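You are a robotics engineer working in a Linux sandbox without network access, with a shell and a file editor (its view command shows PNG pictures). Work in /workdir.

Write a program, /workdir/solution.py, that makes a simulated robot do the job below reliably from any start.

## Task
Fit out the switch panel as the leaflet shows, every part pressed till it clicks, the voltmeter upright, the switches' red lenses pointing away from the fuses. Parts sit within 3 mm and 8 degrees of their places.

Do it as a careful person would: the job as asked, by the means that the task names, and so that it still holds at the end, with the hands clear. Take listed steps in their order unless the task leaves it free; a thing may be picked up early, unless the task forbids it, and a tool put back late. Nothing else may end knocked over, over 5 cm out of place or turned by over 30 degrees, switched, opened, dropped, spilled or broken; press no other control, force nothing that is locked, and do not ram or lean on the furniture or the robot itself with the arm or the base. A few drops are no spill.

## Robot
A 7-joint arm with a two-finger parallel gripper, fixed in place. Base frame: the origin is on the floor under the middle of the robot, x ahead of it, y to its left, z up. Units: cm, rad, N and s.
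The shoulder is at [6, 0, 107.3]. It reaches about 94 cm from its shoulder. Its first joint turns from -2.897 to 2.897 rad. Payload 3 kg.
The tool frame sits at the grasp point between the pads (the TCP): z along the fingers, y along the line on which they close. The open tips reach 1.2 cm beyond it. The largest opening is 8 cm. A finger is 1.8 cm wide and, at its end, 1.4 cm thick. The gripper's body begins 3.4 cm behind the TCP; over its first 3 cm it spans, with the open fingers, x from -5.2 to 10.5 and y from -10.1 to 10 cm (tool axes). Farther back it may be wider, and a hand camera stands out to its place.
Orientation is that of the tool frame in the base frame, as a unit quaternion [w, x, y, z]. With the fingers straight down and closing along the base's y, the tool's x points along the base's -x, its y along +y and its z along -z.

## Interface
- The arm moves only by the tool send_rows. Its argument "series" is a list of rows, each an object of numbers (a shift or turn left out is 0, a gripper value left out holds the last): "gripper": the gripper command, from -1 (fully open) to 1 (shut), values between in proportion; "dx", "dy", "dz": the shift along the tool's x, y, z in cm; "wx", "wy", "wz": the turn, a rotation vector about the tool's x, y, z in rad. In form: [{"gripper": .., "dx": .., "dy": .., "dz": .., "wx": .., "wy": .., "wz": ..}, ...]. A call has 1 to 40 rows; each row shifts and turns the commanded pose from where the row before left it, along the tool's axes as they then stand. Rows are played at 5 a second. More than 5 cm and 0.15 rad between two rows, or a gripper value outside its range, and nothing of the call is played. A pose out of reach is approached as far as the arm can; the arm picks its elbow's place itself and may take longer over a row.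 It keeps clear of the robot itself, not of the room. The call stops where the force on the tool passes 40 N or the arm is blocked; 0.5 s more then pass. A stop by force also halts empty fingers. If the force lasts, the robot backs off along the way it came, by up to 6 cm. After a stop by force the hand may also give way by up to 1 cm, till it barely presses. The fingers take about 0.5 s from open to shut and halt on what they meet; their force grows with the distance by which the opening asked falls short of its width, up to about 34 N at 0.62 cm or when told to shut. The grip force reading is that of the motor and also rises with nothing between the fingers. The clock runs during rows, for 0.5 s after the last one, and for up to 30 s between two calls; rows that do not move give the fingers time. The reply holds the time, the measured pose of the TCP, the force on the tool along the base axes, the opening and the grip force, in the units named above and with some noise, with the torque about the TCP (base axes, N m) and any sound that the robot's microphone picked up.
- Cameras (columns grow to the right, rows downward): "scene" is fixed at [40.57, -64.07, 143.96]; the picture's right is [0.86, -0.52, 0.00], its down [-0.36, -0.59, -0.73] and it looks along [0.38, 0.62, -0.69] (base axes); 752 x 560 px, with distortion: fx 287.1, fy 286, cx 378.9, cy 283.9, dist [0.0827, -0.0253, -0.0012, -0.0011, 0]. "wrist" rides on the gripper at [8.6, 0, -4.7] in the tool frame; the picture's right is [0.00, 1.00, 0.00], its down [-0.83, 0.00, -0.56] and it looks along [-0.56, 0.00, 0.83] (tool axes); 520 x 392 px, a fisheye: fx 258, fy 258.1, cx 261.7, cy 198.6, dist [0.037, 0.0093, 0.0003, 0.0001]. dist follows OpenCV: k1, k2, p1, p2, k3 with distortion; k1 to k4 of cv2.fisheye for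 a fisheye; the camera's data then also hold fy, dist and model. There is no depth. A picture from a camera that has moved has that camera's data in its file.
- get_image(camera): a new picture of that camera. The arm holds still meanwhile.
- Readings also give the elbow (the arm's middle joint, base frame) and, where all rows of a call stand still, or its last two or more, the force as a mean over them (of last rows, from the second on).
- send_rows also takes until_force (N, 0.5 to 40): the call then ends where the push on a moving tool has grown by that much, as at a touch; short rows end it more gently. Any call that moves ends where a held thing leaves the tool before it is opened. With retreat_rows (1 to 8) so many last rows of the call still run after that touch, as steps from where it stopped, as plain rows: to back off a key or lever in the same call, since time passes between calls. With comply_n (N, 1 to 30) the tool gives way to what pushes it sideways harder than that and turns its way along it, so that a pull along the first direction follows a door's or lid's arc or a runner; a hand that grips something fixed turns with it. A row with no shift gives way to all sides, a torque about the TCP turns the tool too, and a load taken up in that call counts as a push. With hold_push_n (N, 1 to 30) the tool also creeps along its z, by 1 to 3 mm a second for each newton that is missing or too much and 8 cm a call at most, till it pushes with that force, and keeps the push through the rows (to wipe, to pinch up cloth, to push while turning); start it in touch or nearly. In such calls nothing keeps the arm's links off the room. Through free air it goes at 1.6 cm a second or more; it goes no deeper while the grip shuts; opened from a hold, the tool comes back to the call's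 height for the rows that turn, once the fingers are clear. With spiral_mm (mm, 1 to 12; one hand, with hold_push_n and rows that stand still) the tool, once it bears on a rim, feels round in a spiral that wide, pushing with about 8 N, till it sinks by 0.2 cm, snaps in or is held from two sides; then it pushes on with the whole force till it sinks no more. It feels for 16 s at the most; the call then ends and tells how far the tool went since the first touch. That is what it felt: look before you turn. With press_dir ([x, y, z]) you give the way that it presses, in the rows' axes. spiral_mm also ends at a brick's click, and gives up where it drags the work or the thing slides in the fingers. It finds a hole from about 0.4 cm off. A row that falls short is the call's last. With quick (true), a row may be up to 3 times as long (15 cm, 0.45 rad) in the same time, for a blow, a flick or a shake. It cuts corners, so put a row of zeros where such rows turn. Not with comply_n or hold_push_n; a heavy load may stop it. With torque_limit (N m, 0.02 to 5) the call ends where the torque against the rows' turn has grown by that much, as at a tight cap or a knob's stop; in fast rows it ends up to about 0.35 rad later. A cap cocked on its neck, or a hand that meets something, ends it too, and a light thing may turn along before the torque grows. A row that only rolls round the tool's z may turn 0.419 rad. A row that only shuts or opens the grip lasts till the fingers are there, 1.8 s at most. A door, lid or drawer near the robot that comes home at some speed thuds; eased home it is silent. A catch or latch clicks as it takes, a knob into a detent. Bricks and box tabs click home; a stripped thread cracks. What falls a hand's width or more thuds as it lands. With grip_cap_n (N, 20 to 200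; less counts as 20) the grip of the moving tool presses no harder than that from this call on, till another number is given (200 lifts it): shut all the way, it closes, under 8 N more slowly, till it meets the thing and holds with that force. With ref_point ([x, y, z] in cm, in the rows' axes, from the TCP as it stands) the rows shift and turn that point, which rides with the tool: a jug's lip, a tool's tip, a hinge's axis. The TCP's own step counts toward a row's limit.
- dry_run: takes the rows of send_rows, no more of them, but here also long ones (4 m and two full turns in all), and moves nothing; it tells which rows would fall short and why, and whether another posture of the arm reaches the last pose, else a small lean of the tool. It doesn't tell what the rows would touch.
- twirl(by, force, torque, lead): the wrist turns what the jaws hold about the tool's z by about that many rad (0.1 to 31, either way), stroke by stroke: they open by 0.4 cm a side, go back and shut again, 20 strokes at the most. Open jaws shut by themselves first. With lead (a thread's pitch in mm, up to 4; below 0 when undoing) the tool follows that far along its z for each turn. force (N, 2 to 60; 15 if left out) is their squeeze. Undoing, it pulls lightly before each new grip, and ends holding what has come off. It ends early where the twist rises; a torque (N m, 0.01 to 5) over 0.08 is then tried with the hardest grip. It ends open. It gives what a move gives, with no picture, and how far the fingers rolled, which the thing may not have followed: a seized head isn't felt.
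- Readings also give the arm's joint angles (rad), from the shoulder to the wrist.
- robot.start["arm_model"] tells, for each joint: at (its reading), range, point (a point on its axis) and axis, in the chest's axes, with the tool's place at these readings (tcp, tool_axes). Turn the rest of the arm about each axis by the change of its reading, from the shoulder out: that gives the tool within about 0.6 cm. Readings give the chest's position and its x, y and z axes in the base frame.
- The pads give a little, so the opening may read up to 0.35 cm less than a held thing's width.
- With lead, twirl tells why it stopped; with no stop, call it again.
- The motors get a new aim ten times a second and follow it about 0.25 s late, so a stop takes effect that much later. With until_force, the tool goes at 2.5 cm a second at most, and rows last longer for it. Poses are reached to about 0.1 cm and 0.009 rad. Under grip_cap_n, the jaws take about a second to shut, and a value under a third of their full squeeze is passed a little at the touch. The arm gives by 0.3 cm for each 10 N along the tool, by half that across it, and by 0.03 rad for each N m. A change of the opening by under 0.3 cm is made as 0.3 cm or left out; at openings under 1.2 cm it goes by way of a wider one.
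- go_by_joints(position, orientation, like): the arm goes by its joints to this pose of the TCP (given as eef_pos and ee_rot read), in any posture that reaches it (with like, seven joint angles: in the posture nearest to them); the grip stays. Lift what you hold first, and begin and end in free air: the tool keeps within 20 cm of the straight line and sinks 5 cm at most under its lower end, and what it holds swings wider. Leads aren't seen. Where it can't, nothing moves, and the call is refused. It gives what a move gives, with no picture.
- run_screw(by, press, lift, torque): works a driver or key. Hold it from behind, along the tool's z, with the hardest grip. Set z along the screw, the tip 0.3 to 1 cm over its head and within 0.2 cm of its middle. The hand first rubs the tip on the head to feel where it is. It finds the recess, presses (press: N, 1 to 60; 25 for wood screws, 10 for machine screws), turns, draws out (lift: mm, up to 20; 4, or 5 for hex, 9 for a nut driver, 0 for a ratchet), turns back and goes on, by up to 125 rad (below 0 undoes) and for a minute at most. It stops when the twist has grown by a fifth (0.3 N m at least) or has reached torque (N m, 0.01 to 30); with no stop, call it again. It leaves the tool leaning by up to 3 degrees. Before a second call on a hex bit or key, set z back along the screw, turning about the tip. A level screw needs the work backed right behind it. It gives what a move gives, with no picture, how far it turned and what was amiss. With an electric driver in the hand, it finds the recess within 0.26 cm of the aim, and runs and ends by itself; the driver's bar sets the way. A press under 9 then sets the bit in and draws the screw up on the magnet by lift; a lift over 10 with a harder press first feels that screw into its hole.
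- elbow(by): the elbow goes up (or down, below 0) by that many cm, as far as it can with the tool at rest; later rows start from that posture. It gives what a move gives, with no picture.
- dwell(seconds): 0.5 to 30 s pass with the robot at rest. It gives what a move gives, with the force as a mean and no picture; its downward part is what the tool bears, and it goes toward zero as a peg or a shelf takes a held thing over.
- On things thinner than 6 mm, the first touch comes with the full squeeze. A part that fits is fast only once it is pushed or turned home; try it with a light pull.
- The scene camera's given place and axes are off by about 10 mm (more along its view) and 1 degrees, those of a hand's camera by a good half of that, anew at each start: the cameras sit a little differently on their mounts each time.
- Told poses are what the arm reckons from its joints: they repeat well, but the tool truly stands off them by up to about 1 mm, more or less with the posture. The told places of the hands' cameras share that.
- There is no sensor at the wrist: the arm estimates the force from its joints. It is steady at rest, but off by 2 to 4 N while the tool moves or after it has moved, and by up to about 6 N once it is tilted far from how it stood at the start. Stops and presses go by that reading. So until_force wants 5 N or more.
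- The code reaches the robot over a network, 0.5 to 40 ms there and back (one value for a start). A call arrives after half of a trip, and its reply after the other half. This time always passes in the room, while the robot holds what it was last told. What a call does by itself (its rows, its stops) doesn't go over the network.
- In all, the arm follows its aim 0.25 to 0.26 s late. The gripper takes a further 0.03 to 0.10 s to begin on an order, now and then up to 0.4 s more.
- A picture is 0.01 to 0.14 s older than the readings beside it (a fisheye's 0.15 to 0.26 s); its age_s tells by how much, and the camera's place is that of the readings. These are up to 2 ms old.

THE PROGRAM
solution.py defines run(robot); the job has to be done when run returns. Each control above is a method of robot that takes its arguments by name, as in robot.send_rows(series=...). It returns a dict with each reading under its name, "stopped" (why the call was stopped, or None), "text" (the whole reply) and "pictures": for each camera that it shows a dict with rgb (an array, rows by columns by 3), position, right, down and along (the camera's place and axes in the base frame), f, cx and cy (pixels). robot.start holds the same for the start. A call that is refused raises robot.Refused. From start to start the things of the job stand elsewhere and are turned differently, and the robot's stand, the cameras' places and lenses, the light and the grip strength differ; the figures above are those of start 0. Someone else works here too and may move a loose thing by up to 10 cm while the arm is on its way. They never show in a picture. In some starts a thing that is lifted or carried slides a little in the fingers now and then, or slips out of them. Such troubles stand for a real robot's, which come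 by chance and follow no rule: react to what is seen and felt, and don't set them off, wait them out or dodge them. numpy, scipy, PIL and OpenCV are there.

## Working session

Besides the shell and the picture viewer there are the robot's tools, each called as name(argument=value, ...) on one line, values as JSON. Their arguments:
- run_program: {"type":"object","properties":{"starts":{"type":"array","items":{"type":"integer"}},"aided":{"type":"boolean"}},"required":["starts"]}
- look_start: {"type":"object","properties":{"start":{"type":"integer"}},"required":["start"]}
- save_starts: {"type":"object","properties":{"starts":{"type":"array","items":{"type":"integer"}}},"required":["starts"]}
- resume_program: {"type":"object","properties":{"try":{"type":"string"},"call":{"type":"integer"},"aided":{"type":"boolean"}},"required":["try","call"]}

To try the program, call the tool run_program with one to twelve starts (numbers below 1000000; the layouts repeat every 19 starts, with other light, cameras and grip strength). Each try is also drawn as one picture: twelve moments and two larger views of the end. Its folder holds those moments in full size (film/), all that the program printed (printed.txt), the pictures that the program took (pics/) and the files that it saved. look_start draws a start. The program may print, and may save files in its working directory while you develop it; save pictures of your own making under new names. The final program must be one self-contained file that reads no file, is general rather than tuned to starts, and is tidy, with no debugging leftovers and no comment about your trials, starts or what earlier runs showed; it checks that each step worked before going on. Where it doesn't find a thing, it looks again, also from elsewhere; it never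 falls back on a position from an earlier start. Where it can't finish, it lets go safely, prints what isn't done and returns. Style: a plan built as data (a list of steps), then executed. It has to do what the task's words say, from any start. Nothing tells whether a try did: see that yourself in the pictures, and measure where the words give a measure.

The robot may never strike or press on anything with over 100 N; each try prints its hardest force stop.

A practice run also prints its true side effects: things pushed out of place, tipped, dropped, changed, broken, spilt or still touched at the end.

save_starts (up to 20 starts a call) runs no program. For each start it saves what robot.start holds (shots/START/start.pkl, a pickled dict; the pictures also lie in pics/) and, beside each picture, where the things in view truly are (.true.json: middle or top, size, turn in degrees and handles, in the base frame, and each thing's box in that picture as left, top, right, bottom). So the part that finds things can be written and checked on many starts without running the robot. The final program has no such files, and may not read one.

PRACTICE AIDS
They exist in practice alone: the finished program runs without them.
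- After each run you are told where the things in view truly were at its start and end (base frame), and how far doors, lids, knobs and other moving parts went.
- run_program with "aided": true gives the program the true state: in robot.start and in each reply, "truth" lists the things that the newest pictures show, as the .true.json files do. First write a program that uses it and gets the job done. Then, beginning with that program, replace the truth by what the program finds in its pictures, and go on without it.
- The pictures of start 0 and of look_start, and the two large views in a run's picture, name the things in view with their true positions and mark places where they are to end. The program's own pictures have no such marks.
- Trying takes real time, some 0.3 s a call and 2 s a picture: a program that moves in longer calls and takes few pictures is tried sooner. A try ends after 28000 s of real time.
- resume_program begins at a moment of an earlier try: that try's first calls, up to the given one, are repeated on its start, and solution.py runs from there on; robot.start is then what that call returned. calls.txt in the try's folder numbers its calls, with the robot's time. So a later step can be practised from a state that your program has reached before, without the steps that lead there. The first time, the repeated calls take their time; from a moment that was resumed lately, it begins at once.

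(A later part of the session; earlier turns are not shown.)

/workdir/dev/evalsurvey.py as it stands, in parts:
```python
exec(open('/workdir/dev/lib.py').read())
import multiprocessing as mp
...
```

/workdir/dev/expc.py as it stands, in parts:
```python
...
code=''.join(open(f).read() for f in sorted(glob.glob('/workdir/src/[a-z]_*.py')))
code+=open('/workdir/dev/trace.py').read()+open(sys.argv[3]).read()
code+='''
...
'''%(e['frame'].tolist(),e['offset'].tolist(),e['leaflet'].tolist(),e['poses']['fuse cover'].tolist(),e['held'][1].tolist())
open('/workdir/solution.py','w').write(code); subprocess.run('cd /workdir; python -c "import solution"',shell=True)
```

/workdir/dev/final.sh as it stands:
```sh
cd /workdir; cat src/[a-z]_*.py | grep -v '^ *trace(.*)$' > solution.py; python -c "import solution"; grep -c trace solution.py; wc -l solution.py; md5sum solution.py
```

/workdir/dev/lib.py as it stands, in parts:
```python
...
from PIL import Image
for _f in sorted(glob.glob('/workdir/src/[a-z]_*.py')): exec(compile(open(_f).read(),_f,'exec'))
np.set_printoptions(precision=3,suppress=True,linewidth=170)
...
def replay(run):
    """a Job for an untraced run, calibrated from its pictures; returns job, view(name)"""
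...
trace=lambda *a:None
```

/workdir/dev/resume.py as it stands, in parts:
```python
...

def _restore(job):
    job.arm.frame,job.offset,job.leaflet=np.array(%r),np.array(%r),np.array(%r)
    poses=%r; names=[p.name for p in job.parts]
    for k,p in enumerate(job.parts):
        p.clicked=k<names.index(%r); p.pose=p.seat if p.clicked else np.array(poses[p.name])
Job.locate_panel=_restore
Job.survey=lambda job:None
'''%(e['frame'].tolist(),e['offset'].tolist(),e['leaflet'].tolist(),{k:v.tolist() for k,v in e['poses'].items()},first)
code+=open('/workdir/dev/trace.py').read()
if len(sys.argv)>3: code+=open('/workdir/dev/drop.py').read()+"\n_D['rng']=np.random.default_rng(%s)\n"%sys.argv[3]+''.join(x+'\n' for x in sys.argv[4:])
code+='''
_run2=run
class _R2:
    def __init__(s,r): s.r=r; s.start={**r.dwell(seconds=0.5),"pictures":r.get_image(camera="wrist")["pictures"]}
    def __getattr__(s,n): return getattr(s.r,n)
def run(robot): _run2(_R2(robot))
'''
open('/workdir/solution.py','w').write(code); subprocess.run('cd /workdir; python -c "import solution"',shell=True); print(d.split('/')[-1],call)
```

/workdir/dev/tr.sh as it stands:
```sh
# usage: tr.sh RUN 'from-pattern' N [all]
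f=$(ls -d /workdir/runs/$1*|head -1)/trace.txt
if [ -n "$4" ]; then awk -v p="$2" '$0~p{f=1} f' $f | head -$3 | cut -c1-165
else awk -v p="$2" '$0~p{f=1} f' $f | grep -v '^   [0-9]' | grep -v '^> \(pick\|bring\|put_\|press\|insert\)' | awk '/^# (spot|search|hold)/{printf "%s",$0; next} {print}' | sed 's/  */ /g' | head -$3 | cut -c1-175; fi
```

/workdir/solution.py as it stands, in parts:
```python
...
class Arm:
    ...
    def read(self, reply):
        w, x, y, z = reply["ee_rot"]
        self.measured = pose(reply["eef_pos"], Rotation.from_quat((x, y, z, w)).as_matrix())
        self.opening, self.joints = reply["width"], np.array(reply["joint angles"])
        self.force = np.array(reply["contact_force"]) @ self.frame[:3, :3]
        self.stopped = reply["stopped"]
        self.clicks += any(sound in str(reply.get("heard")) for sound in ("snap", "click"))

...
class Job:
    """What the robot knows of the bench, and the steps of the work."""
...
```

```bash
cd /workdir; for r in 063_start21000 063_start21006; do grep -B8 -A3 -i 'passed\|force limit\|exceed\|40 N' runs/$r/trace.txt | cut -c1-170 | head -30; done; for r in 21000 21002 21003 21006; do echo == $r; awk '/^> insert .* fuse$/{f=1} /^> press_home|^> recover/{f=0} f' runs/063_start$r/trace.txt | grep -v '^   [0-9]' | awk '/^# hold/{printf "%s",$0; next} {print}' | sed 's/  */ /g' | cut -c1-150; done
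```

```text
   491 t665 r7 [-0.66 -2.17  6.99] F[-0.2 -2.9  3.4] w1.79  stopped in row 4: the force on the tool changed by as much as was aske
   492 t666 r3 [-0.66 -2.17  6.88] F[-1.5 -3.9  9.4] w1.79  
   493 t667 r3 [-0.63 -2.17  6.81] F[ 0.1 -1.9  9.9] w1.79  
   494 t668 r3 [-0.66 -2.17  6.72] F[ 0.  -2.7 12.5] w1.79  
   495 t670 r3 [-0.66 -2.18  6.5 ] F[-1.3 -1.6  9.1] w1.79 snap 
# poke 0.15 0 [ 0.14 -0.03 -0.04] [ 0.01 -0.01 -0.49] [-1.27 -1.56  9.1 ]
# poked [ 0.01 -0.01 -0.49] [-1.27 -1.56  9.1 ]
   496 t671 r3 [-0.65 -2.19  6.5 ] F[-2.5  0.4  4.1] w1.79  
   497 t671 r3 [-0.6  -2.17  6.49] F[-0.5 -0.9  1.8] w2.69  stopped in row 1: the force on the tool passed its limit at 40 N (the 
   498 t672 r3 [-0.61 -2.19 11.03] F[-0.8  0.1  0.8] w2.39  
> press_home orange fuse
> approach dust cap
   428 t574 r2 [  4.7  -12.91   5.9 ] F[ 0.1 -1.9  0.1] w7.99  
   429 picture 35
# spot orange fuse 
      [sup 3.4 col 0.91 edge 0.84 exp 1.00] [  5.01 -13.55   0.24] yaw -154.1 true-est [0.03 0.   0.06] tyaw 206 tilt 87
   431 t575 r1 [  4.6  -12.66   6.02] F[ 1.7 -0.5 -0.4] w7.99  
   432 t577 r3 [  4.6  -12.67   6.01] F[ 1.8 -0.5 -0.4] w3.26  
> pick orange fuse
   435 t579 r8 [  4.58 -12.71   2.26] F[-0.7 -1.9 -1.4] w3.26  
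   436 t581 r13 [  4.61 -12.66   1.4 ] F[ 0.7 -2.4 -1. ] w3.26  stopped in row 10: the force on the tool passed its limit at 40 N (the
   437 t582 r6 [  4.63 -12.67   1.41] F[ 0.7 -2.3 -1.4] w3.26  stopped in row 3: the force on the tool changed by as much as was aske
# skim 0.13 0.07
   438 t583 r1 [  4.63 -12.65   1.48] F[ 0.5 -2.1 -1.4] w3.26  
== 21000
> insert blue fuse
# hold blue fuse [ 7.14 -3.48 9. ] yaw -0.0 true-est [-0.08 0.06 -0. ] tyaw 0 tilt 2 
 [ 7.14 -3.46 9.02] yaw -0.0 true-est [-0.08 0.04 -0.02] tyaw 0 tilt 2 0.28 [ 0. -0.02 -0.02 0.07]
# poke 0 0 [-0.01 0.02 -0.01] [-0. 0.03 -0.02] [-0.57 -2.55 13.8 ]
# poke 0.15 0 [ 0.2 0.04 -0.11] [ 0.01 -0.01 -0.27] [-0.78 -2.62 14.3 ]
# poked [ 0.01 0.04 -0.48] [-0.49 -1.06 16.6 ]
> insert red fuse
# hold red fuse [ 3.19 -3.33 9.13] yaw -0.1 true-est [-0.1 0.05 0.07] tyaw 0 tilt 2 
 [ 3.19 -3.31 9.18] yaw -0.1 true-est [-0.1 0.02 0.02] tyaw 0 tilt 2 0.33 [-0. -0.03 -0.04 0.22]
# poke 0 0 [ 0.03 0.04 -0. ] [-0.05 0.04 -0.07] [ 0.35 -1.06 13.4 ]
# poke 0.15 0 [ 0.18 -0. -0.17] [-0.02 0.04 -0.26] [-0.14 -1.7 13.4 ]
# poked [-0.04 0.07 -0.48] [-1.7 -0.85 18.7 ]
> insert orange fuse
# hold orange fuse [-0.8 -3.39 9.14] yaw -0.2 true-est [ 0. 0.03 -0.04] tyaw -1 tilt 1 
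 [-0.8 -3.4 9.13] yaw -0.2 true-est [ 0. 0.04 -0.03] tyaw -1 tilt 1 0.33 [-0. 0.01 0.01 -0.05]
# poke 0 0 [-0.02 -0.06 0.06] [ 0.01 0.02 -0.04] [ 0.99 -2.55 14.4 ]
# poke 0.15 0 [ 0.14 -0.03 -0.04] [ 0.01 -0.01 -0.49] [-1.27 -1.56 9.1 ]
# poked [ 0.01 -0.01 -0.49] [-1.27 -1.56 9.1 ]
== 21002
> insert blue fuse
# hold blue fuse [ 7.18 -3.35 8.97] yaw -0.3 true-est [-0.06 -0.03 -0.17] tyaw -1 tilt 1 
 [ 7.18 -3.32 8.84] yaw -0.3 true-est [-0.06 -0.06 -0.04] tyaw -1 tilt 1 0.21 [ 0. -0.01 0.11 -0.68]
# poke 0 0 [-0.01 0.04 0.02] [-0.01 -0. -0.24] [ 1.2 -0.6 13.4]
# poked [-0.04 -0.01 -0.48] [-0.8 -1.2 14.2]
> insert red fuse
# hold red fuse [ 3.22 -3.39 9.02] yaw 0.1 true-est [ 0.01 0.01 -0.12] tyaw 0 tilt 2 
 [ 3.22 -3.35 8.94] yaw 0.1 true-est [ 0.01 -0.03 -0.04] tyaw 0 tilt 2 0.36 [ 0. -0.03 0.06 -0.48]
# poke 0 0 [-0.04 -0.04 0.08] [ 0.04 0.01 -0.29] [-1.7 -2.6 14.4]
# poked [ 0.02 0.01 -0.61] [-1.2 -0.6 10.9]
> insert orange fuse
# hold orange fuse [-0.73 -3.43 9.06] yaw -0.1 true-est [ 0.06 -0.15 0.14] tyaw 2 tilt 4 
 [-0.73 -3.44 9.18] yaw -0.1 true-est [ 0.06 -0.14 0.02] tyaw 2 tilt 4 0.26 [ 0. -0.01 -0.1 0.95]
# poke 0 0 [ 0.04 -0.09 -0.09] [ 0.02 0.04 -0.03] [-0.8 -2.1 14.1]
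# poke 0.15 0 [ 0.12 -0.07 -0.1 ] [ 0.04 0.07 -0.07] [-0.7 -2.3 14.4]
# poke -0.15 0 [-0.16 0.04 -0.18] [ 0.01 0.02 -0.1 ] [ 0.4 -1.1 15.8]
# poke 0 0.33 [ 0.01 -0.32 -0.17] [ 0.01 0.02 -0.02] [ 0.4 -1.4 16.6]
# poke 0 -0.33 [-0.02 0.41 -0.18] [-0.01 -0. 0. ] [ 1.2 -2.3 14.5]
# poke 0.30 0 [ 0.31 0.07 -0.2 ] [-0.02 0.01 -0.02] [ 0.6 -1. 15. ]
# poke -0.30 0 [-0.25 0.02 -0.19] [-0. 0.01 -0.01] [ 0.5 -1.3 14.1]
# poke 0.15 -0.33 [ 0.27 0.34 -0.14] [-0.04 -0.02 -0.01] [ 0.5 -0.9 13.7]
# poke -0.15 -0.33 [-0.2 0.35 -0.18] [ 0.01 0.01 -0.01] [-1.8 -2.3 13.7]
# poke 0.15 0.33 [ 0.15 -0.25 -0.18] [0.02 0.02 0.01] [ 0.1 -1.8 13.4]
# poke -0.15 0.33 [-0.17 -0.28 -0.2 ] [ 0.01 -0.01 0. ] [ 1.1 -1.2 14.3]
! Setback: the orange fuse doesn't enter its seat.
> insert orange fuse
# hold orange fuse [-0.78 -3.36 9.13] yaw 0.3 true-est [ 0. -0.02 0.07] tyaw 0 tilt 2 
 [-0.78 -3.39 9.25] yaw 0.3 true-est [ 0. 0.01 -0.05] tyaw 0 tilt 2 0.24 [ 0. 0.01 -0.1 0.95]
# poke 0 0 [ 0.02 -0.03 -0.2 ] [ 0.01 -0.01 -0.24] [ 1.1 -0.5 13.6]
# poked [ 0.01 0. -0.31] [ 0.8 -3.8 20.1]
== 21003
> insert blue fuse
# hold blue fuse [ 7.21 -3.35 9.05] yaw -0.1 true-est [-0.03 -0.05 0.05] tyaw 0 tilt 4 
 [ 7.21 -3.32 9.09] yaw -0.1 true-est [-0.03 -0.07 0.01] tyaw 0 tilt 4 0.31 [ 0. -0.03 -0.03 0.07]
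# poke 0 0 [-0.03 0.04 -0.08] [-0.02 -0.01 -0.32] [ 2.2 -5.58 14.5 ]
# poked [-0.04 -0. -0.44] [ 3.33 -6.57 18.5 ]
> insert red fuse
# hold red fuse [ 3.18 -3.38 9.18] yaw -0.2 true-est [-0.03 0.05 -0.08] tyaw -1 tilt 3 
 [ 3.18 -3.37 9.14] yaw -0.2 true-est [-0.03 0.04 -0.04] tyaw -1 tilt 3 0.35 [ 0. -0.01 0.03 -0.36]
# poke 0 0 [-0.07 0.02 -0.05] [-0. 0.03 -0.28] [ 3.96 -4.24 13.5 ]
# poked [-0.01 0.03 -0.45] [ 3.68 -4.38 13.3 ]
> insert orange fuse
# hold orange fuse [-0.74 -3.55 9.17] yaw 0.6 true-est [-0.01 0.01 -0.07] tyaw 0 tilt 4 
 [-0.73 -3.64 9.06] yaw 0.6 true-est [-0.01 0.1 0.04] tyaw 0 tilt 4 0.43 [-0. 0.09 0.11 -0.14]
# poke 0 0 [-0.06 -0.08 0.02] [ 0. 0. -0.3] [ 4.53 -2.97 14.1 ]
# poked [-0.01 0.02 -0.5 ] [ 3.33 -3.18 12.5 ]
== 21006
> insert blue fuse
# hold blue fuse [ 7.15 -3.38 9.08] yaw -0.1 true-est [-0.02 0.04 -0.08] tyaw 0 tilt 1 
 [ 7.15 -3.4 9.05] yaw -0.1 true-est [-0.02 0.05 -0.05] tyaw 0 tilt 1 0.23 [-0. 0.01 0.04 0.29]
# poke 0 0 [-0.01 0.02 -0.02] [ 0.01 0.02 -0.49] [-3.4 0.2 10.1]
# poked [ 0.01 0.02 -0.49] [-3.4 0.2 10.1]
> insert red fuse
# hold red fuse [ 3.23 -3.57 9.01] yaw -0.1 true-est [ 0. 0.12 -0.01] tyaw 0 tilt 1 
 [ 3.23 -3.55 9.01] yaw -0.1 true-est [ 0. 0.1 -0.02] tyaw 0 tilt 1 0.47 [ 0. -0.03 0.01 0.55]
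# poke 0 0 [ 0.02 -0.03 0.04] [-0.08 0.02 -0.6 ] [-1.8 -1.4 9.6]
# poked [-0.08 0.02 -0.6 ] [-1.8 -1.4 9.6]
> insert orange fuse
# hold orange fuse [-0.81 -3.38 9.05] yaw -0.0 true-est [-0.05 0.04 -0.05] tyaw 0 tilt 0 
 [-0.81 -3.42 9.06] yaw -0.0 true-est [-0.05 0.07 -0.06] tyaw 0 tilt 0 0.47 [0. 0.02 0.01 0.7 ]
# poke 0 0 [ 0.03 0.02 -0.18] [-0.04 0.02 -0.35] [-1.7 -3.1 11.9]
# poked [-0.04 0.02 -0.35] [-1.7 -3.1 11.9]
```

```bash
cd /workdir; cat > /tmp/mk.py <<'E'
exec(open('dev/lib.py').read())
job,view=replay('062_start21003')
code=''.join(open(f).read() for f in sorted(glob.glob('/workdir/src/[a-z]_*.py')))
code+='''

def _restore(job):
    job.arm.frame,job.offset,job.leaflet=np.array(%r),np.array(%r),np.array(%r)
    for k,p in enumerate(job.parts):
        p.clicked=k<7; p.pose=p.seat if p.clicked else None
Job.locate_panel=_restore
Job.survey=lambda job:None
'''%(job.arm.frame.tolist(),job.offset.tolist(),job.leaflet.tolist())
code+=open('/workdir/dev/trace.py').read()+'''
_run2=run
class _R2:
    def __init__(s,r): s.r=r; s.start={**r.dwell(seconds=0.5),"pictures":r.get_image(camera="wrist")["pictures"]}
    def __getattr__(s,n): return getattr(s.r,n)
def run(robot): _run2(_R2(robot))
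'''
open('/workdir/solution.py','w').write(code)
E
python /tmp/mk.py; python -c "import solution"
```

```text
share 0.7532894736842105
```

resume_program(try="062_start21003", call=594, aided=true)

```text
start 21003: the program ran to its end; ended at 1081 s after 197 calls; force stops 0; side effects: none; picture: runs/064_start21003/film.png
truly, at the start (base frame, cm): battery voltmeter middle [4.7, 78.4, 75.4], turned -76.0 degrees; round charger middle [26.2, 45.9, 75.7], turned 94.0 degrees; yellow rocker switch middle [45.2, 39.6, 75.2], turned -135.0 degrees; green rocker switch middle [48.2, 46.2, 75.2], turned -68.0 degrees; white rocker switch middle [40.4, 28.9, 75.2], turned 1.0 degrees; orange blade fuse middle [31.3, 72.8, 74.3], turned -166.0 degrees; red blade fuse middle [44.9, 55.4, 74.3], turned -65.0 degrees; blue blade fuse middle [6.2, 61.0, 74.3], turned -175.0 degrees; clear fuse cover middle [31.3, 35.7, 75.2], turned 124.0 degrees; black dust cap middle [17.4, 74.2, 75.0], turned -64.0 degrees; switch panel fascia middle [31.8, 55.9, 78.2], turned -45.0 degrees; walnut wedge middle [58.8, 27.0, 75.1], turned 45.0 degrees; black divider middle [66.1, 25.8, 77.6], turned 45.0 degrees; walnut wedge middle [65.2, 33.4, 75.1], turned 45.0 degrees; birch side panel middle [70.0, 21.9, 79.5], turned 45.0 degrees
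truly, at the end (base frame, cm): battery voltmeter middle [29.2, 62.4, 77.7], turned -45.0 degrees; yellow rocker switch middle [32.9, 58.2, 77.9], turned -45.0 degrees; green rocker switch middle [35.8, 55.4, 77.9], turned -45.0 degrees; white rocker switch middle [38.6, 52.5, 77.9], turned -45.0 degrees; orange blade fuse middle [28.8, 54.1, 79.5], turned 135.0 degrees; red blade fuse middle [31.7, 51.3, 79.5], turned -44.0 degrees; blue blade fuse middle [34.5, 48.5, 79.5], turned -45.0 degrees; clear fuse cover middle [31.7, 51.3, 79.6], turned 135.0 degrees; black dust cap middle [25.5, 58.7, 79.4], turned -64.0 degrees; switch panel fascia middle [31.8, 55.9, 78.2], turned -45.0 degrees; leaflet middle [42.6, 84.6, 87.3], turned -43.0 degrees; swivel spout middle [-2.7, 71.6, 79.3], turned -45.0 degrees; walnut wedge middle [58.8, 27.0, 75.1], turned 45.0 degrees; walnut wedge middle [65.2, 33.4, 75.1], turned 45.0 degrees
The panel is fitted out.
unfitted [] calls 195 cpu 61
```

```bash
cd /workdir; sh dev/tr.sh 064_start21003 'find orange' 70 | cut -c1-160
```

```text
> find orange fuse
# search orange fuse None# search orange fuse [-0.8 -3.07 5.34] yaw -179.6 true-est [-0.14 -0.14 -0.04] tyaw 0 tilt 90
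# space orange fuse 
 [sup 2.3 col 0.80 edge 0.77 exp 1.00] [-0.79 -3.06 5.25] yaw 179.2 true-est [-0.15 -0.15 0.05] tyaw 0 tilt 90
> approach orange fuse
# plan orange fuse final w1.82 o2.72 rough False merit 1.6 pick [-91. 10. -0.] place [-268. -38. -2.] at [-0.8 -3.4 4.82] hold [-0.04 0.51 2.3 ]
# spot orange fuse [sup 1.1 col 0.35 edge 0.65 exp 1.00] [-0.78 -3.49 4.79] yaw 179.5 true-est [-0.16 0.28 0.51] tyaw 0 tilt 90
# plan orange fuse None
> find orange fuse
# search orange fuse None# search orange fuse [-0.79 -3.07 5.34] yaw 179.4 true-est [-0.16 -0.14 -0.04] tyaw 0 tilt 90
# space orange fuse 
 [sup 2.5 col 0.85 edge 0.67 exp 1.00] [-0.82 -3.1 5.34] yaw 179.0 true-est [-0.12 -0.12 -0.04] tyaw 0 tilt 90
# plan orange fuse stage w1.82 o2.72 rough False merit 3.6 pick [89. 0. -0.] place [45. 0. 0.] at [23.32 -3.68 0.2 ] hold [-0. 1.04 1.9 ]
# spot orange fuse [sup 2.9 col 0.89 edge 0.73 exp 1.00] [-0.82 -3.06 5.34] yaw 179.6 true-est [-0.12 -0.15 -0.04] tyaw 0 tilt 90
# skim 0.13 0.09
> approach orange fuse
# plan orange fuse final w1.82 o3.22 rough False merit 2.3 pick [ 45. -50. -0.] place [-90. 37. 0.] at [-0.8 -3.4 4.82] hold [0. 1.3 1.91]
# spot orange fuse [sup 2.7 col 0.93 edge 0.74 exp 1.00] [23.87 -3.15 0.24] yaw 133.7 true-est [-0.06 -0.04 0.06] tyaw -45 tilt 87
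# skim 0.13 0.06
# hold orange fuse [-0.68 -3.52 9.11] yaw 0.3 true-est [-0.05 -0.05 -0.11] tyaw 180 tilt 1 
 [-0.68 -3.5 9.04] yaw 0.3 true-est [-0.05 -0.07 -0.04] tyaw 180 tilt 1 0.33 [-0. -0.01 0.06 -0.48]
# poke 0 0 [ 0.05 -0.07 -0.13] [-0.04 -0. -0.16] [ 5.17 -3.18 13.5 ]
# poked [-0.07 -0. -0.4 ] [ 4.46 -3.46 14.3 ]
> find dust cap
# search dust cap [-23.11 2.74 1.05] yaw -0.1 true-est [-0.11 -0.1 -0.05] tyaw -19 tilt 0
# space dust cap 
 [sup 13.8 col 0.85 edge 0.92 exp 1.00] [-23.16 2.72 1.05] yaw -3.6 true-est [-0.07 -0.09 -0.05] tyaw -19 tilt 0
> approach dust cap
# plan dust cap final w2.1 o3.50 rough False merit 4.3 pick [71. 0. 0.] place [75. -0. 0.] at [-6.4 -2.5 4.38] hold [0. 0. 2.55]
# spot dust cap [sup 14.2 col 0.82 edge 1.00 exp 1.00] [-23.18 2.77 1.05] yaw -0.5 true-est [-0.05 -0.13 -0.05] tyaw -19 tilt 0
# hold dust cap [-6.36 -2.49 8.58] yaw -0.1 true-est [-0.1 -0.16 0.12] tyaw -18 tilt 0 
 [-6.34 -2.44 8.63] yaw -0.1 true-est [-0.12 -0.21 0.07] tyaw -18 tilt 0 0.61 [-0.01 -0.03 -0.05 0.32]
# felt 0.00 0.08 [ 0.13 -0.06] 0
# pushed -0.07 1
> find fuse cover
# search fuse cover None# search fuse cover None# search fuse cover None# search fuse cover None# search fuse cover None# search fuse cover None# search fuse co
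# space fuse cover 
 [sup 0.8 col 0.81 edge 0.59 exp 1.00] [ 13.99 -14.54 1.24] yaw 168.0 true-est [-0.14 -0.18 -0.04] tyaw 169 tilt 0
> approach fuse cover
# plan fuse cover final w2.72 o4.12 rough False merit 4.2 pick [-192. 0. 0.] place [-180. 0. 0.] at [ 3.2 -3.4 4.3] hold [0. 0. 2.3]
# spot fuse cover [sup 0.8 col 0.84 edge 0.69 exp 1.00] [ 13.91 -14.62 1.24] yaw 169.5 true-est [-0.06 -0.1 -0.04] tyaw 169 tilt 0
# spot fuse cover [sup 1.0 col 1.03 edge 0.88 exp 1.00] [ 13.97 -14.62 1.24] yaw 168.8 true-est [-0.12 -0.1 -0.04] tyaw 169 tilt 0
# spot fuse cover [sup 0.7 col 0.74 edge 0.59 exp 1.00] [ 13.97 -14.62 1.24] yaw 168.8 true-est [-0.12 -0.1 -0.04] tyaw 169 tilt 0
# hold fuse cover [ 3.2 -3.45 8.8 ] yaw 179.8 true-est [-0.19 -0.04 -0. ] tyaw 180 tilt 0 
 [ 3.1 -3.45 8.75] yaw 179.8 true-est [-0.08 -0.04 0.05] tyaw 180 tilt 0 0.48 [-0.1 0. 0.05 0.3 ]
# felt 0.00 0.18 [ 0.05 -0.02] 0
# pushed 0.04 1
# inspect blue fuse 0.16; red fuse 0.29; orange fuse 0.28;
! The panel is fitted out.
! unfitted [] calls 195 cpu 61
```

```bash
cd /workdir; sh dev/final.sh; python /tmp/c.py; cp solution.py dev/final_v4.py; rm -rf dev/src_v4; cp -r src dev/src_v4
```

```text
0
1751 solution.py
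21514642e993edd7400591fa97a89586  solution.py
unused def run
undefined set()
0 33 130
[]
```

run_program(starts=[21010,21011,21012,21013,21014,21015,21016,21017,21018,21019])

```text
start 21010: the program ran to its end; ended at 757 s after 538 calls; force stops 0; side effects: none; picture: runs/065_start21010/film.png
truly, at the start (base frame, cm): battery voltmeter middle [82.7, 9.0, 75.4], turned 34.0 degrees; round charger middle [65.9, 12.7, 75.7], turned 36.0 degrees; yellow rocker switch middle [84.7, -29.2, 75.2], turned 27.0 degrees; green rocker switch middle [53.4, -11.4, 75.2], turned -153.0 degrees; white rocker switch middle [61.0, -35.5, 75.2], turned -148.0 degrees; orange blade fuse middle [71.4, -34.9, 74.3], turned 55.0 degrees; red blade fuse middle [82.4, -22.4, 74.3], turned 131.0 degrees; blue blade fuse middle [53.7, 2.6, 74.3], turned 149.0 degrees; clear fuse cover middle [61.0, -18.0, 75.2], turned -87.0 degrees; black dust cap middle [57.0, 12.3, 75.0], turned -106.0 degrees; switch panel fascia middle [72.0, -8.0, 78.2], turned -90.0 degrees; swivel spout middle [58.7, 27.5, 79.3], turned -90.0 degrees
truly, at the end (base frame, cm): battery voltmeter middle [74.7, -1.6, 77.7], turned -90.0 degrees; yellow rocker switch middle [74.4, -7.2, 77.9], turned -90.0 degrees; green rocker switch middle [74.4, -11.2, 77.9], turned -90.0 degrees; white rocker switch middle [74.4, -15.2, 77.9], turned -90.0 degrees; orange blade fuse middle [68.6, -7.2, 79.4], turned -90.0 degrees; red blade fuse middle [68.6, -11.2, 79.4], turned -90.0 degrees; blue blade fuse middle [68.6, -15.1, 79.5], turned -90.0 degrees; clear fuse cover middle [68.6, -11.2, 79.6], turned -90.0 degrees; black dust cap middle [69.5, -1.6, 79.4], turned -123.0 degrees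; switch panel fascia middle [72.0, -8.0, 78.2], turned -90.0 degrees; leaflet middle [102.2, -5.5, 87.3], turned -93.0 degrees; swivel spout middle [58.7, 27.5, 79.3], turned -90.0 degrees; walnut wedge middle [70.7, -47.5, 75.1], turned 0.0 degrees; walnut wedge middle [79.7, -47.5, 75.1], turned 0.0 degrees
The panel is fitted out.

start 21011: the program ran to its end; ended at 867 s after 629 calls; force stops 0; side effects: none; picture: runs/065_start21011/film.png
truly, at the start (base frame, cm): battery voltmeter middle [29.0, 45.3, 75.4], turned -59.0 degrees; round charger middle [34.1, 64.8, 75.7], turned -126.0 degrees; yellow rocker switch middle [54.0, 20.5, 75.2], turned 6.0 degrees; green rocker switch middle [60.1, 34.1, 75.2], turned -166.0 degrees; white rocker switch middle [71.9, 53.2, 75.2], turned -13.0 degrees; orange blade fuse middle [19.1, 50.4, 74.3], turned 124.0 degrees; red blade fuse middle [32.9, 28.7, 74.3], turned 56.0 degrees; blue blade fuse middle [26.6, 56.3, 74.3], turned 32.0 degrees; clear fuse cover middle [41.2, 29.9, 75.2], turned 134.0 degrees; black dust cap middle [22.7, 72.1, 75.0], turned -92.0 degrees; switch panel fascia middle [42.4, 45.3, 78.2], turned -45.0 degrees; swivel spout middle [7.9, 61.0, 79.3], turned -45.0 degrees
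truly, at the end (base frame, cm): battery voltmeter middle [39.8, 51.7, 77.7], turned -45.0 degrees; yellow rocker switch middle [43.6, 47.5, 77.9], turned -45.0 degrees; green rocker switch middle [46.4, 44.7, 77.9], turned -45.0 degrees; white rocker switch middle [49.2, 41.8, 77.9], turned -46.0 degrees; orange blade fuse middle [39.4, 43.4, 79.5], turned -45.0 degrees; red blade fuse middle [42.3, 40.5, 79.5], turned -46.0 degrees; blue blade fuse middle [45.1, 37.7, 79.4], turned -45.0 degrees; clear fuse cover middle [42.3, 40.6, 79.6], turned 134.0 degrees; black dust cap middle [36.1, 48.0, 79.4], turned -92.0 degrees; switch panel fascia middle [42.4, 45.2, 78.2], turned -45.0 degrees; leaflet middle [52.1, 72.0, 87.3], turned -50.0 degrees; swivel spout middle [7.9, 61.0, 79.3], turned -45.0 degrees; walnut wedge middle [69.4, 16.4, 75.1], turned 45.0 degrees; walnut wedge middle [75.8, 22.8, 75.1], turned 45.0 degrees
The panel is fitted out.

start 21012: the program ran to its end; ended at 756 s after 562 calls; force stops 1, the hardest at 40 N; side effects: none; picture: runs/065_start21012/film.png
truly, at the start (base frame, cm): battery voltmeter middle [28.8, 56.3, 75.4], turned 1.0 degrees; round charger middle [36.4, 25.2, 75.7], turned 73.0 degrees; yellow rocker switch middle [69.2, 35.7, 75.2], turned -128.0 degrees; green rocker switch middle [76.5, 28.1, 75.2], turned 47.0 degrees; white rocker switch middle [49.5, 15.4, 75.2], turned -26.0 degrees; orange blade fuse middle [20.4, 46.4, 74.3], turned 111.0 degrees; red blade fuse middle [43.9, 21.2, 74.3], turned -43.0 degrees; blue blade fuse middle [45.3, 26.0, 74.3], turned 74.0 degrees; clear fuse cover middle [64.7, 16.5, 75.2], turned -97.0 degrees; black dust cap middle [27.4,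 44.1, 75.0], turned 92.0 degrees; swivel spout middle [15.0, 53.9, 79.3], turned -45.0 degrees; red inlet valve middle [12.7, 59.4, 76.0], turned -45.0 degrees; yellow outlet valve middle [9.2, 62.9, 76.0], turned -45.0 degrees; black riser middle [19.8, 67.9, 76.6], turned -45.0 degrees; switch panel fascia middle [49.5, 38.2, 78.2], turned -45.0 degrees
truly, at the end (base frame, cm): battery voltmeter middle [46.9, 44.6, 77.7], turned -45.0 degrees; yellow rocker switch middle [50.6, 40.4, 77.9], turned -45.0 degrees; green rocker switch middle [53.5, 37.6, 77.9], turned -45.0 degrees; white rocker switch middle [56.3, 34.8, 77.9], turned -44.0 degrees; orange blade fuse middle [46.5, 36.4, 79.5], turned -46.0 degrees; red blade fuse middle [49.3, 33.6, 79.5], turned -45.0 degrees; blue blade fuse middle [52.2, 30.7, 79.4], turned -46.0 degrees; clear fuse cover middle [49.3, 33.5, 79.6], turned 134.0 degrees; black dust cap middle [43.2, 41.0, 79.4], turned 89.0 degrees; switch panel fascia middle [49.5, 38.2, 78.2], turned -45.0 degrees; leaflet middle [68.7, 57.6, 87.3], turned -42.0 degrees; swivel spout middle [15.0, 53.9, 79.3], turned -45.0 degrees; walnut wedge middle [76.5, 9.4, 75.1], turned 45.0 degrees; walnut wedge middle [82.9, 15.7, 75.1], turned 45.0 degrees
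The panel is fitted out.

start 21013: the program ran to its end; ended at 913 s after 676 calls; force stops 0; side effects: none; picture: runs/065_start21013/film.png
truly, at the start (base frame, cm): battery voltmeter middle [37.7, 59.6, 75.4], turned 41.0 degrees; round charger middle [61.8, 50.8, 75.7], turned -73.0 degrees; yellow rocker switch middle [48.1, 27.1, 75.2], turned -9.0 degrees; green rocker switch middle [61.6, 16.7, 75.2], turned 63.0 degrees; white rocker switch middle [56.6, 21.5, 75.2], turned 150.0 degrees; orange blade fuse middle [71.7, 42.7, 74.3], turned -143.0 degrees; blue blade fuse middle [27.3, 41.3, 74.3], turned -73.0 degrees; clear fuse cover middle [66.8, 29.7, 75.2], turned 41.0 degrees; black dust cap middle [36.7, 31.0, 75.0], turned 122.0 degrees; swivel spout middle [18.5, 57.4, 79.3], turned -45.0 degrees; red inlet valve middle [16.2, 62.9, 76.0], turned -45.0 degrees; yellow outlet valve middle [12.7, 66.5, 76.0], turned -45.0 degrees; black riser middle [23.3, 71.4, 76.6], turned -45.0 degrees
truly, at the end (base frame, cm): battery voltmeter middle [50.4, 48.1, 77.7], turned -45.0 degrees; yellow rocker switch middle [54.1, 43.9, 77.9], turned -45.0 degrees; green rocker switch middle [57.0, 41.1, 77.9], turned -45.0 degrees; white rocker switch middle [59.8, 38.3, 77.9], turned -45.0 degrees; orange blade fuse middle [50.0, 39.9, 79.4], turned -45.0 degrees; red blade fuse middle [52.9, 37.0, 79.4], turned -46.0 degrees; blue blade fuse middle [55.7, 34.1, 79.5], turned -44.0 degrees; clear fuse cover middle [52.9, 37.0, 79.6], turned -45.0 degrees; black dust cap middle [46.7, 44.4, 79.4], turned 118.0 degrees; switch panel fascia middle [53.0, 41.7, 78.2], turned -45.0 degrees; leaflet middle [72.0, 61.5, 87.3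], turned -43.0 degrees; swivel spout middle [18.5, 57.4, 79.3], turned -45.0 degrees; walnut wedge middle [80.0, 12.9, 75.1], turned 45.0 degrees; walnut wedge middle [86.4, 19.3, 75.1], turned 45.0 degrees
The panel is fitted out.

start 21014: the program ran to its end; ended at 861 s after 648 calls; force stops 0; side effects: none; picture: runs/065_start21014/film.png
truly, at the start (base frame, cm): battery voltmeter middle [59.3, 11.9, 75.4], turned 42.0 degrees; round charger middle [82.1, -19.3, 75.7], turned 61.0 degrees; yellow rocker switch middle [55.4, -27.6, 75.2], turned 167.0 degrees; green rocker switch middle [73.7, -24.6, 75.2], turned -94.0 degrees; white rocker switch middle [73.6, -35.2, 75.2], turned -147.0 degrees; orange blade fuse middle [86.4, -27.3, 74.3], turned -141.0 degrees; red blade fuse middle [68.2, 16.6, 74.3], turned 170.0 degrees; blue blade fuse middle [68.2, -25.1, 74.3], turned 25.0 degrees; clear fuse cover middle [57.2, -14.4, 75.2], turned -46.0 degrees; black dust cap middle [84.1, -9.0, 75.0], turned 6.0 degrees
truly, at the end (base frame, cm): battery voltmeter middle [74.7, -1.6, 77.7], turned -90.0 degrees; yellow rocker switch middle [74.4, -7.2, 77.9], turned -90.0 degrees; green rocker switch middle [74.4, -11.2, 77.9], turned -90.0 degrees; white rocker switch middle [74.4, -15.2, 77.9], turned -90.0 degrees; orange blade fuse middle [68.7, -7.2, 79.5], turned -91.0 degrees; red blade fuse middle [68.6, -11.2, 79.4], turned -90.0 degrees; blue blade fuse middle [68.6, -15.1, 79.5], turned -89.0 degrees; clear fuse cover middle [68.6, -11.2, 79.6], turned -90.0 degrees; black dust cap middle [69.5, -1.6, 79.4], turned -3.0 degrees; switch panel fascia middle [72.0, -8.0, 78.2], turned -90.0 degrees; leaflet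 middle [101.5, -12.9, 87.3], turned -92.0 degrees; swivel spout middle [58.7, 27.5, 79.3], turned -90.0 degrees; walnut wedge middle [70.7, -47.5, 75.1], turned 0.0 degrees; walnut wedge middle [79.7, -47.5, 75.1], turned 0.0 degrees
The panel is fitted out.

start 21015: the program ran to its end; ended at 733 s after 544 calls; force stops 0; side effects: none; picture: runs/065_start21015/film.png
truly, at the start (base frame, cm): battery voltmeter middle [29.5, 34.8, 75.4], turned 74.0 degrees; round charger middle [56.1, 48.0, 75.7], turned -14.0 degrees; yellow rocker switch middle [73.0, 19.9, 75.2], turned -105.0 degrees; green rocker switch middle [81.9, 21.4, 75.2], turned -144.0 degrees; white rocker switch middle [66.7, 3.3, 75.2], turned -65.0 degrees; orange blade fuse middle [49.0, 48.7, 74.3], turned -101.0 degrees; red blade fuse middle [43.2, 49.8, 74.3], turned -114.0 degrees; blue blade fuse middle [68.5, 37.7, 74.3], turned 144.0 degrees; clear fuse cover middle [56.2, 14.1, 75.2], turned -41.0 degrees; black dust cap middle [34.9, 46.1, 75.0], turned 25.0 degrees; swivel spout middle [22.1, 46.8, 79.3], turned -45.0 degrees; red inlet valve middle [19.8, 52.3, 76.0], turned -45.0 degrees; yellow outlet valve middle [16.2, 55.9, 76.0], turned -45.0 degrees; black riser middle [26.8, 60.8, 76.6], turned -45.0 degrees; switch panel fascia middle [56.6, 31.1, 78.2], turned -45.0 degrees
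truly, at the end (base frame, cm): battery voltmeter middle [54.0, 37.5, 77.7], turned -46.0 degrees; yellow rocker switch middle [57.7, 33.4, 77.9], turned -45.0 degrees; green rocker switch middle [60.5, 30.5, 77.9], turned -44.0 degrees; white rocker switch middle [63.4, 27.7, 77.9], turned -45.0 degrees; orange blade fuse middle [53.6, 29.3, 79.4], turned -46.0 degrees; red blade fuse middle [56.4, 26.5, 79.5], turned -45.0 degrees; blue blade fuse middle [59.2, 23.6, 79.5], turned -45.0 degrees; clear fuse cover middle [56.4, 26.4, 79.6], turned -45.0 degrees; black dust cap middle [50.3, 33.9, 79.4], turned 25.0 degrees; switch panel fascia middle [56.6, 31.1, 78.2], turned -45.0 degrees; leaflet middle [74.7, 52.9, 87.3], turned -38.0 degrees; swivel spout middle [22.1, 46.8, 79.3], turned -45.0 degrees; walnut wedge middle [83.6, 2.3, 75.1], turned 45.0 degrees; walnut wedge middle [89.9, 8.7, 75.1], turned 45.0 degrees
Setback: the arm was stopped on its way (stopped in row 4: the held thing left the tool; the commanded pose is now the measured one).
The panel is fitted out.

start 21016: the program ran to its end; ended at 752 s after 557 calls; force stops 0; side effects: none; picture: runs/065_start21016/film.png
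truly, at the start (base frame, cm): battery voltmeter middle [68.2, 25.1, 75.4], turned -53.0 degrees; round charger middle [85.2, 3.8, 75.7], turned 140.0 degrees; yellow rocker switch middle [72.3, -25.0, 75.2], turned 103.0 degrees; green rocker switch middle [54.1, -0.7, 75.2], turned -86.0 degrees; white rocker switch middle [56.2, -22.6, 75.2], turned 30.0 degrees; orange blade fuse middle [83.8, -5.1, 74.3], turned 149.0 degrees; red blade fuse middle [70.6, 13.1, 74.3], turned -59.0 degrees; blue blade fuse middle [84.1, -18.5, 74.3], turned -93.0 degrees; clear fuse cover middle [57.5, -15.9, 75.2], turned 3.0 degrees; black dust cap middle [80.2, 16.9, 75.0], turned -153.0 degrees
truly, at the end (base frame, cm): battery voltmeter middle [74.7, 3.4, 77.7], turned -90.0 degrees; yellow rocker switch middle [74.4, -2.2, 77.9], turned -90.0 degrees; green rocker switch middle [74.4, -6.2, 77.9], turned -90.0 degrees; white rocker switch middle [74.4, -10.2, 77.9], turned -90.0 degrees; orange blade fuse middle [68.6, -2.2, 79.4], turned -90.0 degrees; red blade fuse middle [68.6, -6.2, 79.5], turned -90.0 degrees; blue blade fuse middle [68.6, -10.3, 79.4], turned -90.0 degrees; clear fuse cover middle [68.6, -6.2, 79.6], turned -90.0 degrees; black dust cap middle [69.5, 3.4, 79.4], turned -167.0 degrees; switch panel fascia middle [72.0, -3.0, 78.2], turned -90.0 degrees; leaflet middle [100.4, 1.1, 87.3], turned -93.0 degrees; swivel spout middle [58.7, 32.5, 79.3], turned -90.0 degrees; walnut wedge middle [70.7, -42.5, 75.1], turned 0.0 degrees; walnut wedge middle [79.7, -42.5, 75.1], turned 0.0 degrees
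The panel is fitted out.

start 21017: the program ran to its end; ended at 862 s after 650 calls; force stops 0; side effects: none; picture: runs/065_start21017/film.png
truly, at the start (base frame, cm): battery voltmeter middle [84.5, 13.4, 75.4], turned -137.0 degrees; round charger middle [89.5, 20.2, 75.7], turned 96.0 degrees; yellow rocker switch middle [59.9, -22.7, 75.2], turned -16.0 degrees; green rocker switch middle [77.6, -18.0, 75.2], turned -90.0 degrees; white rocker switch middle [72.3, -26.3, 75.2], turned -17.0 degrees; orange blade fuse middle [60.8, 20.1, 74.3], turned -39.0 degrees; red blade fuse middle [52.4, 13.8, 74.3], turned 70.0 degrees; clear fuse cover middle [58.3, -10.2, 75.2], turned 107.0 degrees; black dust cap middle [69.9, 16.4, 75.0], turned 92.0 degrees; switch panel fascia middle [72.0, -3.0, 78.2], turned -90.0 degrees; walnut wedge middle [70.7, -42.5, 75.1], turned 0.0 degrees
truly, at the end (base frame, cm): battery voltmeter middle [74.7, 3.4, 77.7], turned -90.0 degrees; yellow rocker switch middle [74.4, -2.2, 77.9], turned -90.0 degrees; green rocker switch middle [74.4, -6.2, 77.9], turned -90.0 degrees; white rocker switch middle [74.4, -10.2, 77.9], turned -90.0 degrees; orange blade fuse middle [68.6, -2.2, 79.5], turned -90.0 degrees; red blade fuse middle [68.6, -6.3, 79.4], turned -90.0 degrees; blue blade fuse middle [68.6, -10.3, 79.5], turned -90.0 degrees; clear fuse cover middle [68.6, -6.2, 79.6], turned 90.0 degrees; black dust cap middle [69.5, 3.4, 79.4], turned 92.0 degrees; switch panel fascia middle [72.0, -3.0, 78.2], turned -90.0 degrees; leaflet middle [101.5, -8.7, 87.3], turned -86.0 degrees; swivel spout middle [58.7, 32.5, 79.3], turned -90.0 degrees; walnut wedge middle [70.7, -42.5, 75.1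], turned 0.0 degrees; walnut wedge middle [79.7, -42.5, 75.1], turned 0.0 degrees
The panel is fitted out.

start 21018: the program ran to its end; ended at 703 s after 529 calls; force stops 0; side effects: none; picture: runs/065_start21018/film.png
truly, at the start (base frame, cm): battery voltmeter middle [30.4, 72.7, 75.4], turned -41.0 degrees; round charger middle [8.1, 68.6, 75.7], turned 113.0 degrees; yellow rocker switch middle [43.7, 37.4, 75.2], turned -92.0 degrees; green rocker switch middle [26.1, 38.5, 75.2], turned 122.0 degrees; white rocker switch middle [39.3, 62.1, 75.3], turned 78.0 degrees; orange blade fuse middle [35.2, 31.0, 74.3], turned 43.0 degrees; red blade fuse middle [24.3, 43.7, 74.3], turned 152.0 degrees; blue blade fuse middle [19.1, 69.3, 74.3], turned -144.0 degrees; clear fuse cover middle [50.7, 60.3, 75.2], turned 42.0 degrees; black dust cap middle [14.7, 47.1, 75.0], turned -172.0 degrees; swivel spout middle [-2.7, 71.6, 79.3], turned -45.0 degrees
truly, at the end (base frame, cm): battery voltmeter middle [29.3, 62.3, 77.7], turned -45.0 degrees; yellow rocker switch middle [33.0, 58.1, 77.9], turned -45.0 degrees; green rocker switch middle [35.8, 55.3, 77.9], turned -45.0 degrees; white rocker switch middle [38.7, 52.5, 77.9], turned -44.0 degrees; orange blade fuse middle [28.9, 54.1, 79.4], turned -45.0 degrees; red blade fuse middle [31.8, 51.2, 79.5], turned -45.0 degrees; blue blade fuse middle [34.6, 48.4, 79.5], turned -45.0 degrees; clear fuse cover middle [31.7, 51.2, 79.6], turned -45.0 degrees; black dust cap middle [25.6, 58.6, 79.4], turned -174.0 degrees; switch panel fascia middle [31.9, 55.9, 78.2], turned -45.0 degrees; leaflet middle [40.7, 85.2, 87.3], turned -44.0 degrees; swivel spout middle [-2.7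, 71.6, 79.3], turned -45.0 degrees; walnut wedge middle [58.8, 27.0, 75.1], turned 45.0 degrees; walnut wedge middle [65.2, 33.4, 75.1], turned 45.0 degrees
The panel is fitted out.

start 21019: the program ran to its end; ended at 790 s after 589 calls; force stops 0; side effects: none; picture: runs/065_start21019/film.png
truly, at the start (base frame, cm): battery voltmeter middle [36.8, 62.2, 75.4], turned 39.0 degrees; round charger middle [18.3, 48.1, 75.7], turned 67.0 degrees; yellow rocker switch middle [49.3, 18.3, 75.2], turned 159.0 degrees; green rocker switch middle [61.2, 28.1, 75.2], turned 131.0 degrees; white rocker switch middle [67.0, 33.5, 75.2], turned -47.0 degrees; orange blade fuse middle [42.4, 72.1, 74.3], turned 117.0 degrees; red blade fuse middle [51.8, 53.6, 74.3], turned 179.0 degrees; blue blade fuse middle [57.1, 18.7, 74.3], turned 44.0 degrees; clear fuse cover middle [33.4, 29.0, 75.2], turned 127.0 degrees; black dust cap middle [28.3, 55.3, 75.0], turned 70.0 degrees; swivel spout middle [11.4, 57.4, 79.3], turned -45.0 degrees; red inlet valve middle [9.2, 62.9, 76.0], turned -45.0 degrees; yellow outlet valve middle [5.6, 66.5, 76.0], turned -45.0 degrees; black riser middle [16.2, 71.4, 76.6], turned -45.0 degrees
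truly, at the end (base frame, cm): battery voltmeter middle [43.3, 48.2, 77.7], turned -45.0 degrees; yellow rocker switch middle [47.1, 44.0, 77.9], turned -45.0 degrees; green rocker switch middle [49.9, 41.2, 77.9], turned -45.0 degrees; white rocker switch middle [52.8, 38.4, 77.9], turned -45.0 degrees; orange blade fuse middle [43.0, 39.9, 79.4], turned -45.0 degrees; red blade fuse middle [45.8, 37.1, 79.5], turned -45.0 degrees; blue blade fuse middle [48.7, 34.2, 79.5], turned -45.0 degrees; clear fuse cover middle [45.8, 37.1, 79.6], turned -45.0 degrees; black dust cap middle [39.7, 44.5, 79.4], turned 70.0 degrees; switch panel fascia middle [46.0, 41.8, 78.2], turned -45.0 degrees; leaflet middle [71.3, 59.5, 87.3], turned -31.0 degrees; swivel spout middle [11.4, 57.4, 79.3], turned -45.0 degrees; walnut wedge middle [73.0, 12.9, 75.1], turned 45.0 degrees; walnut wedge middle [79.3, 19.3, 75.1], turned 45.0 degrees
Setback: the arm was stopped on its way (stopped in row 5: the held thing left the tool; the commanded pose is now the measured one).
Setback: the arm was stopped on its way (stopped in row 4: the held thing left the tool; the commanded pose is now the measured one).
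The panel is fitted out.
```

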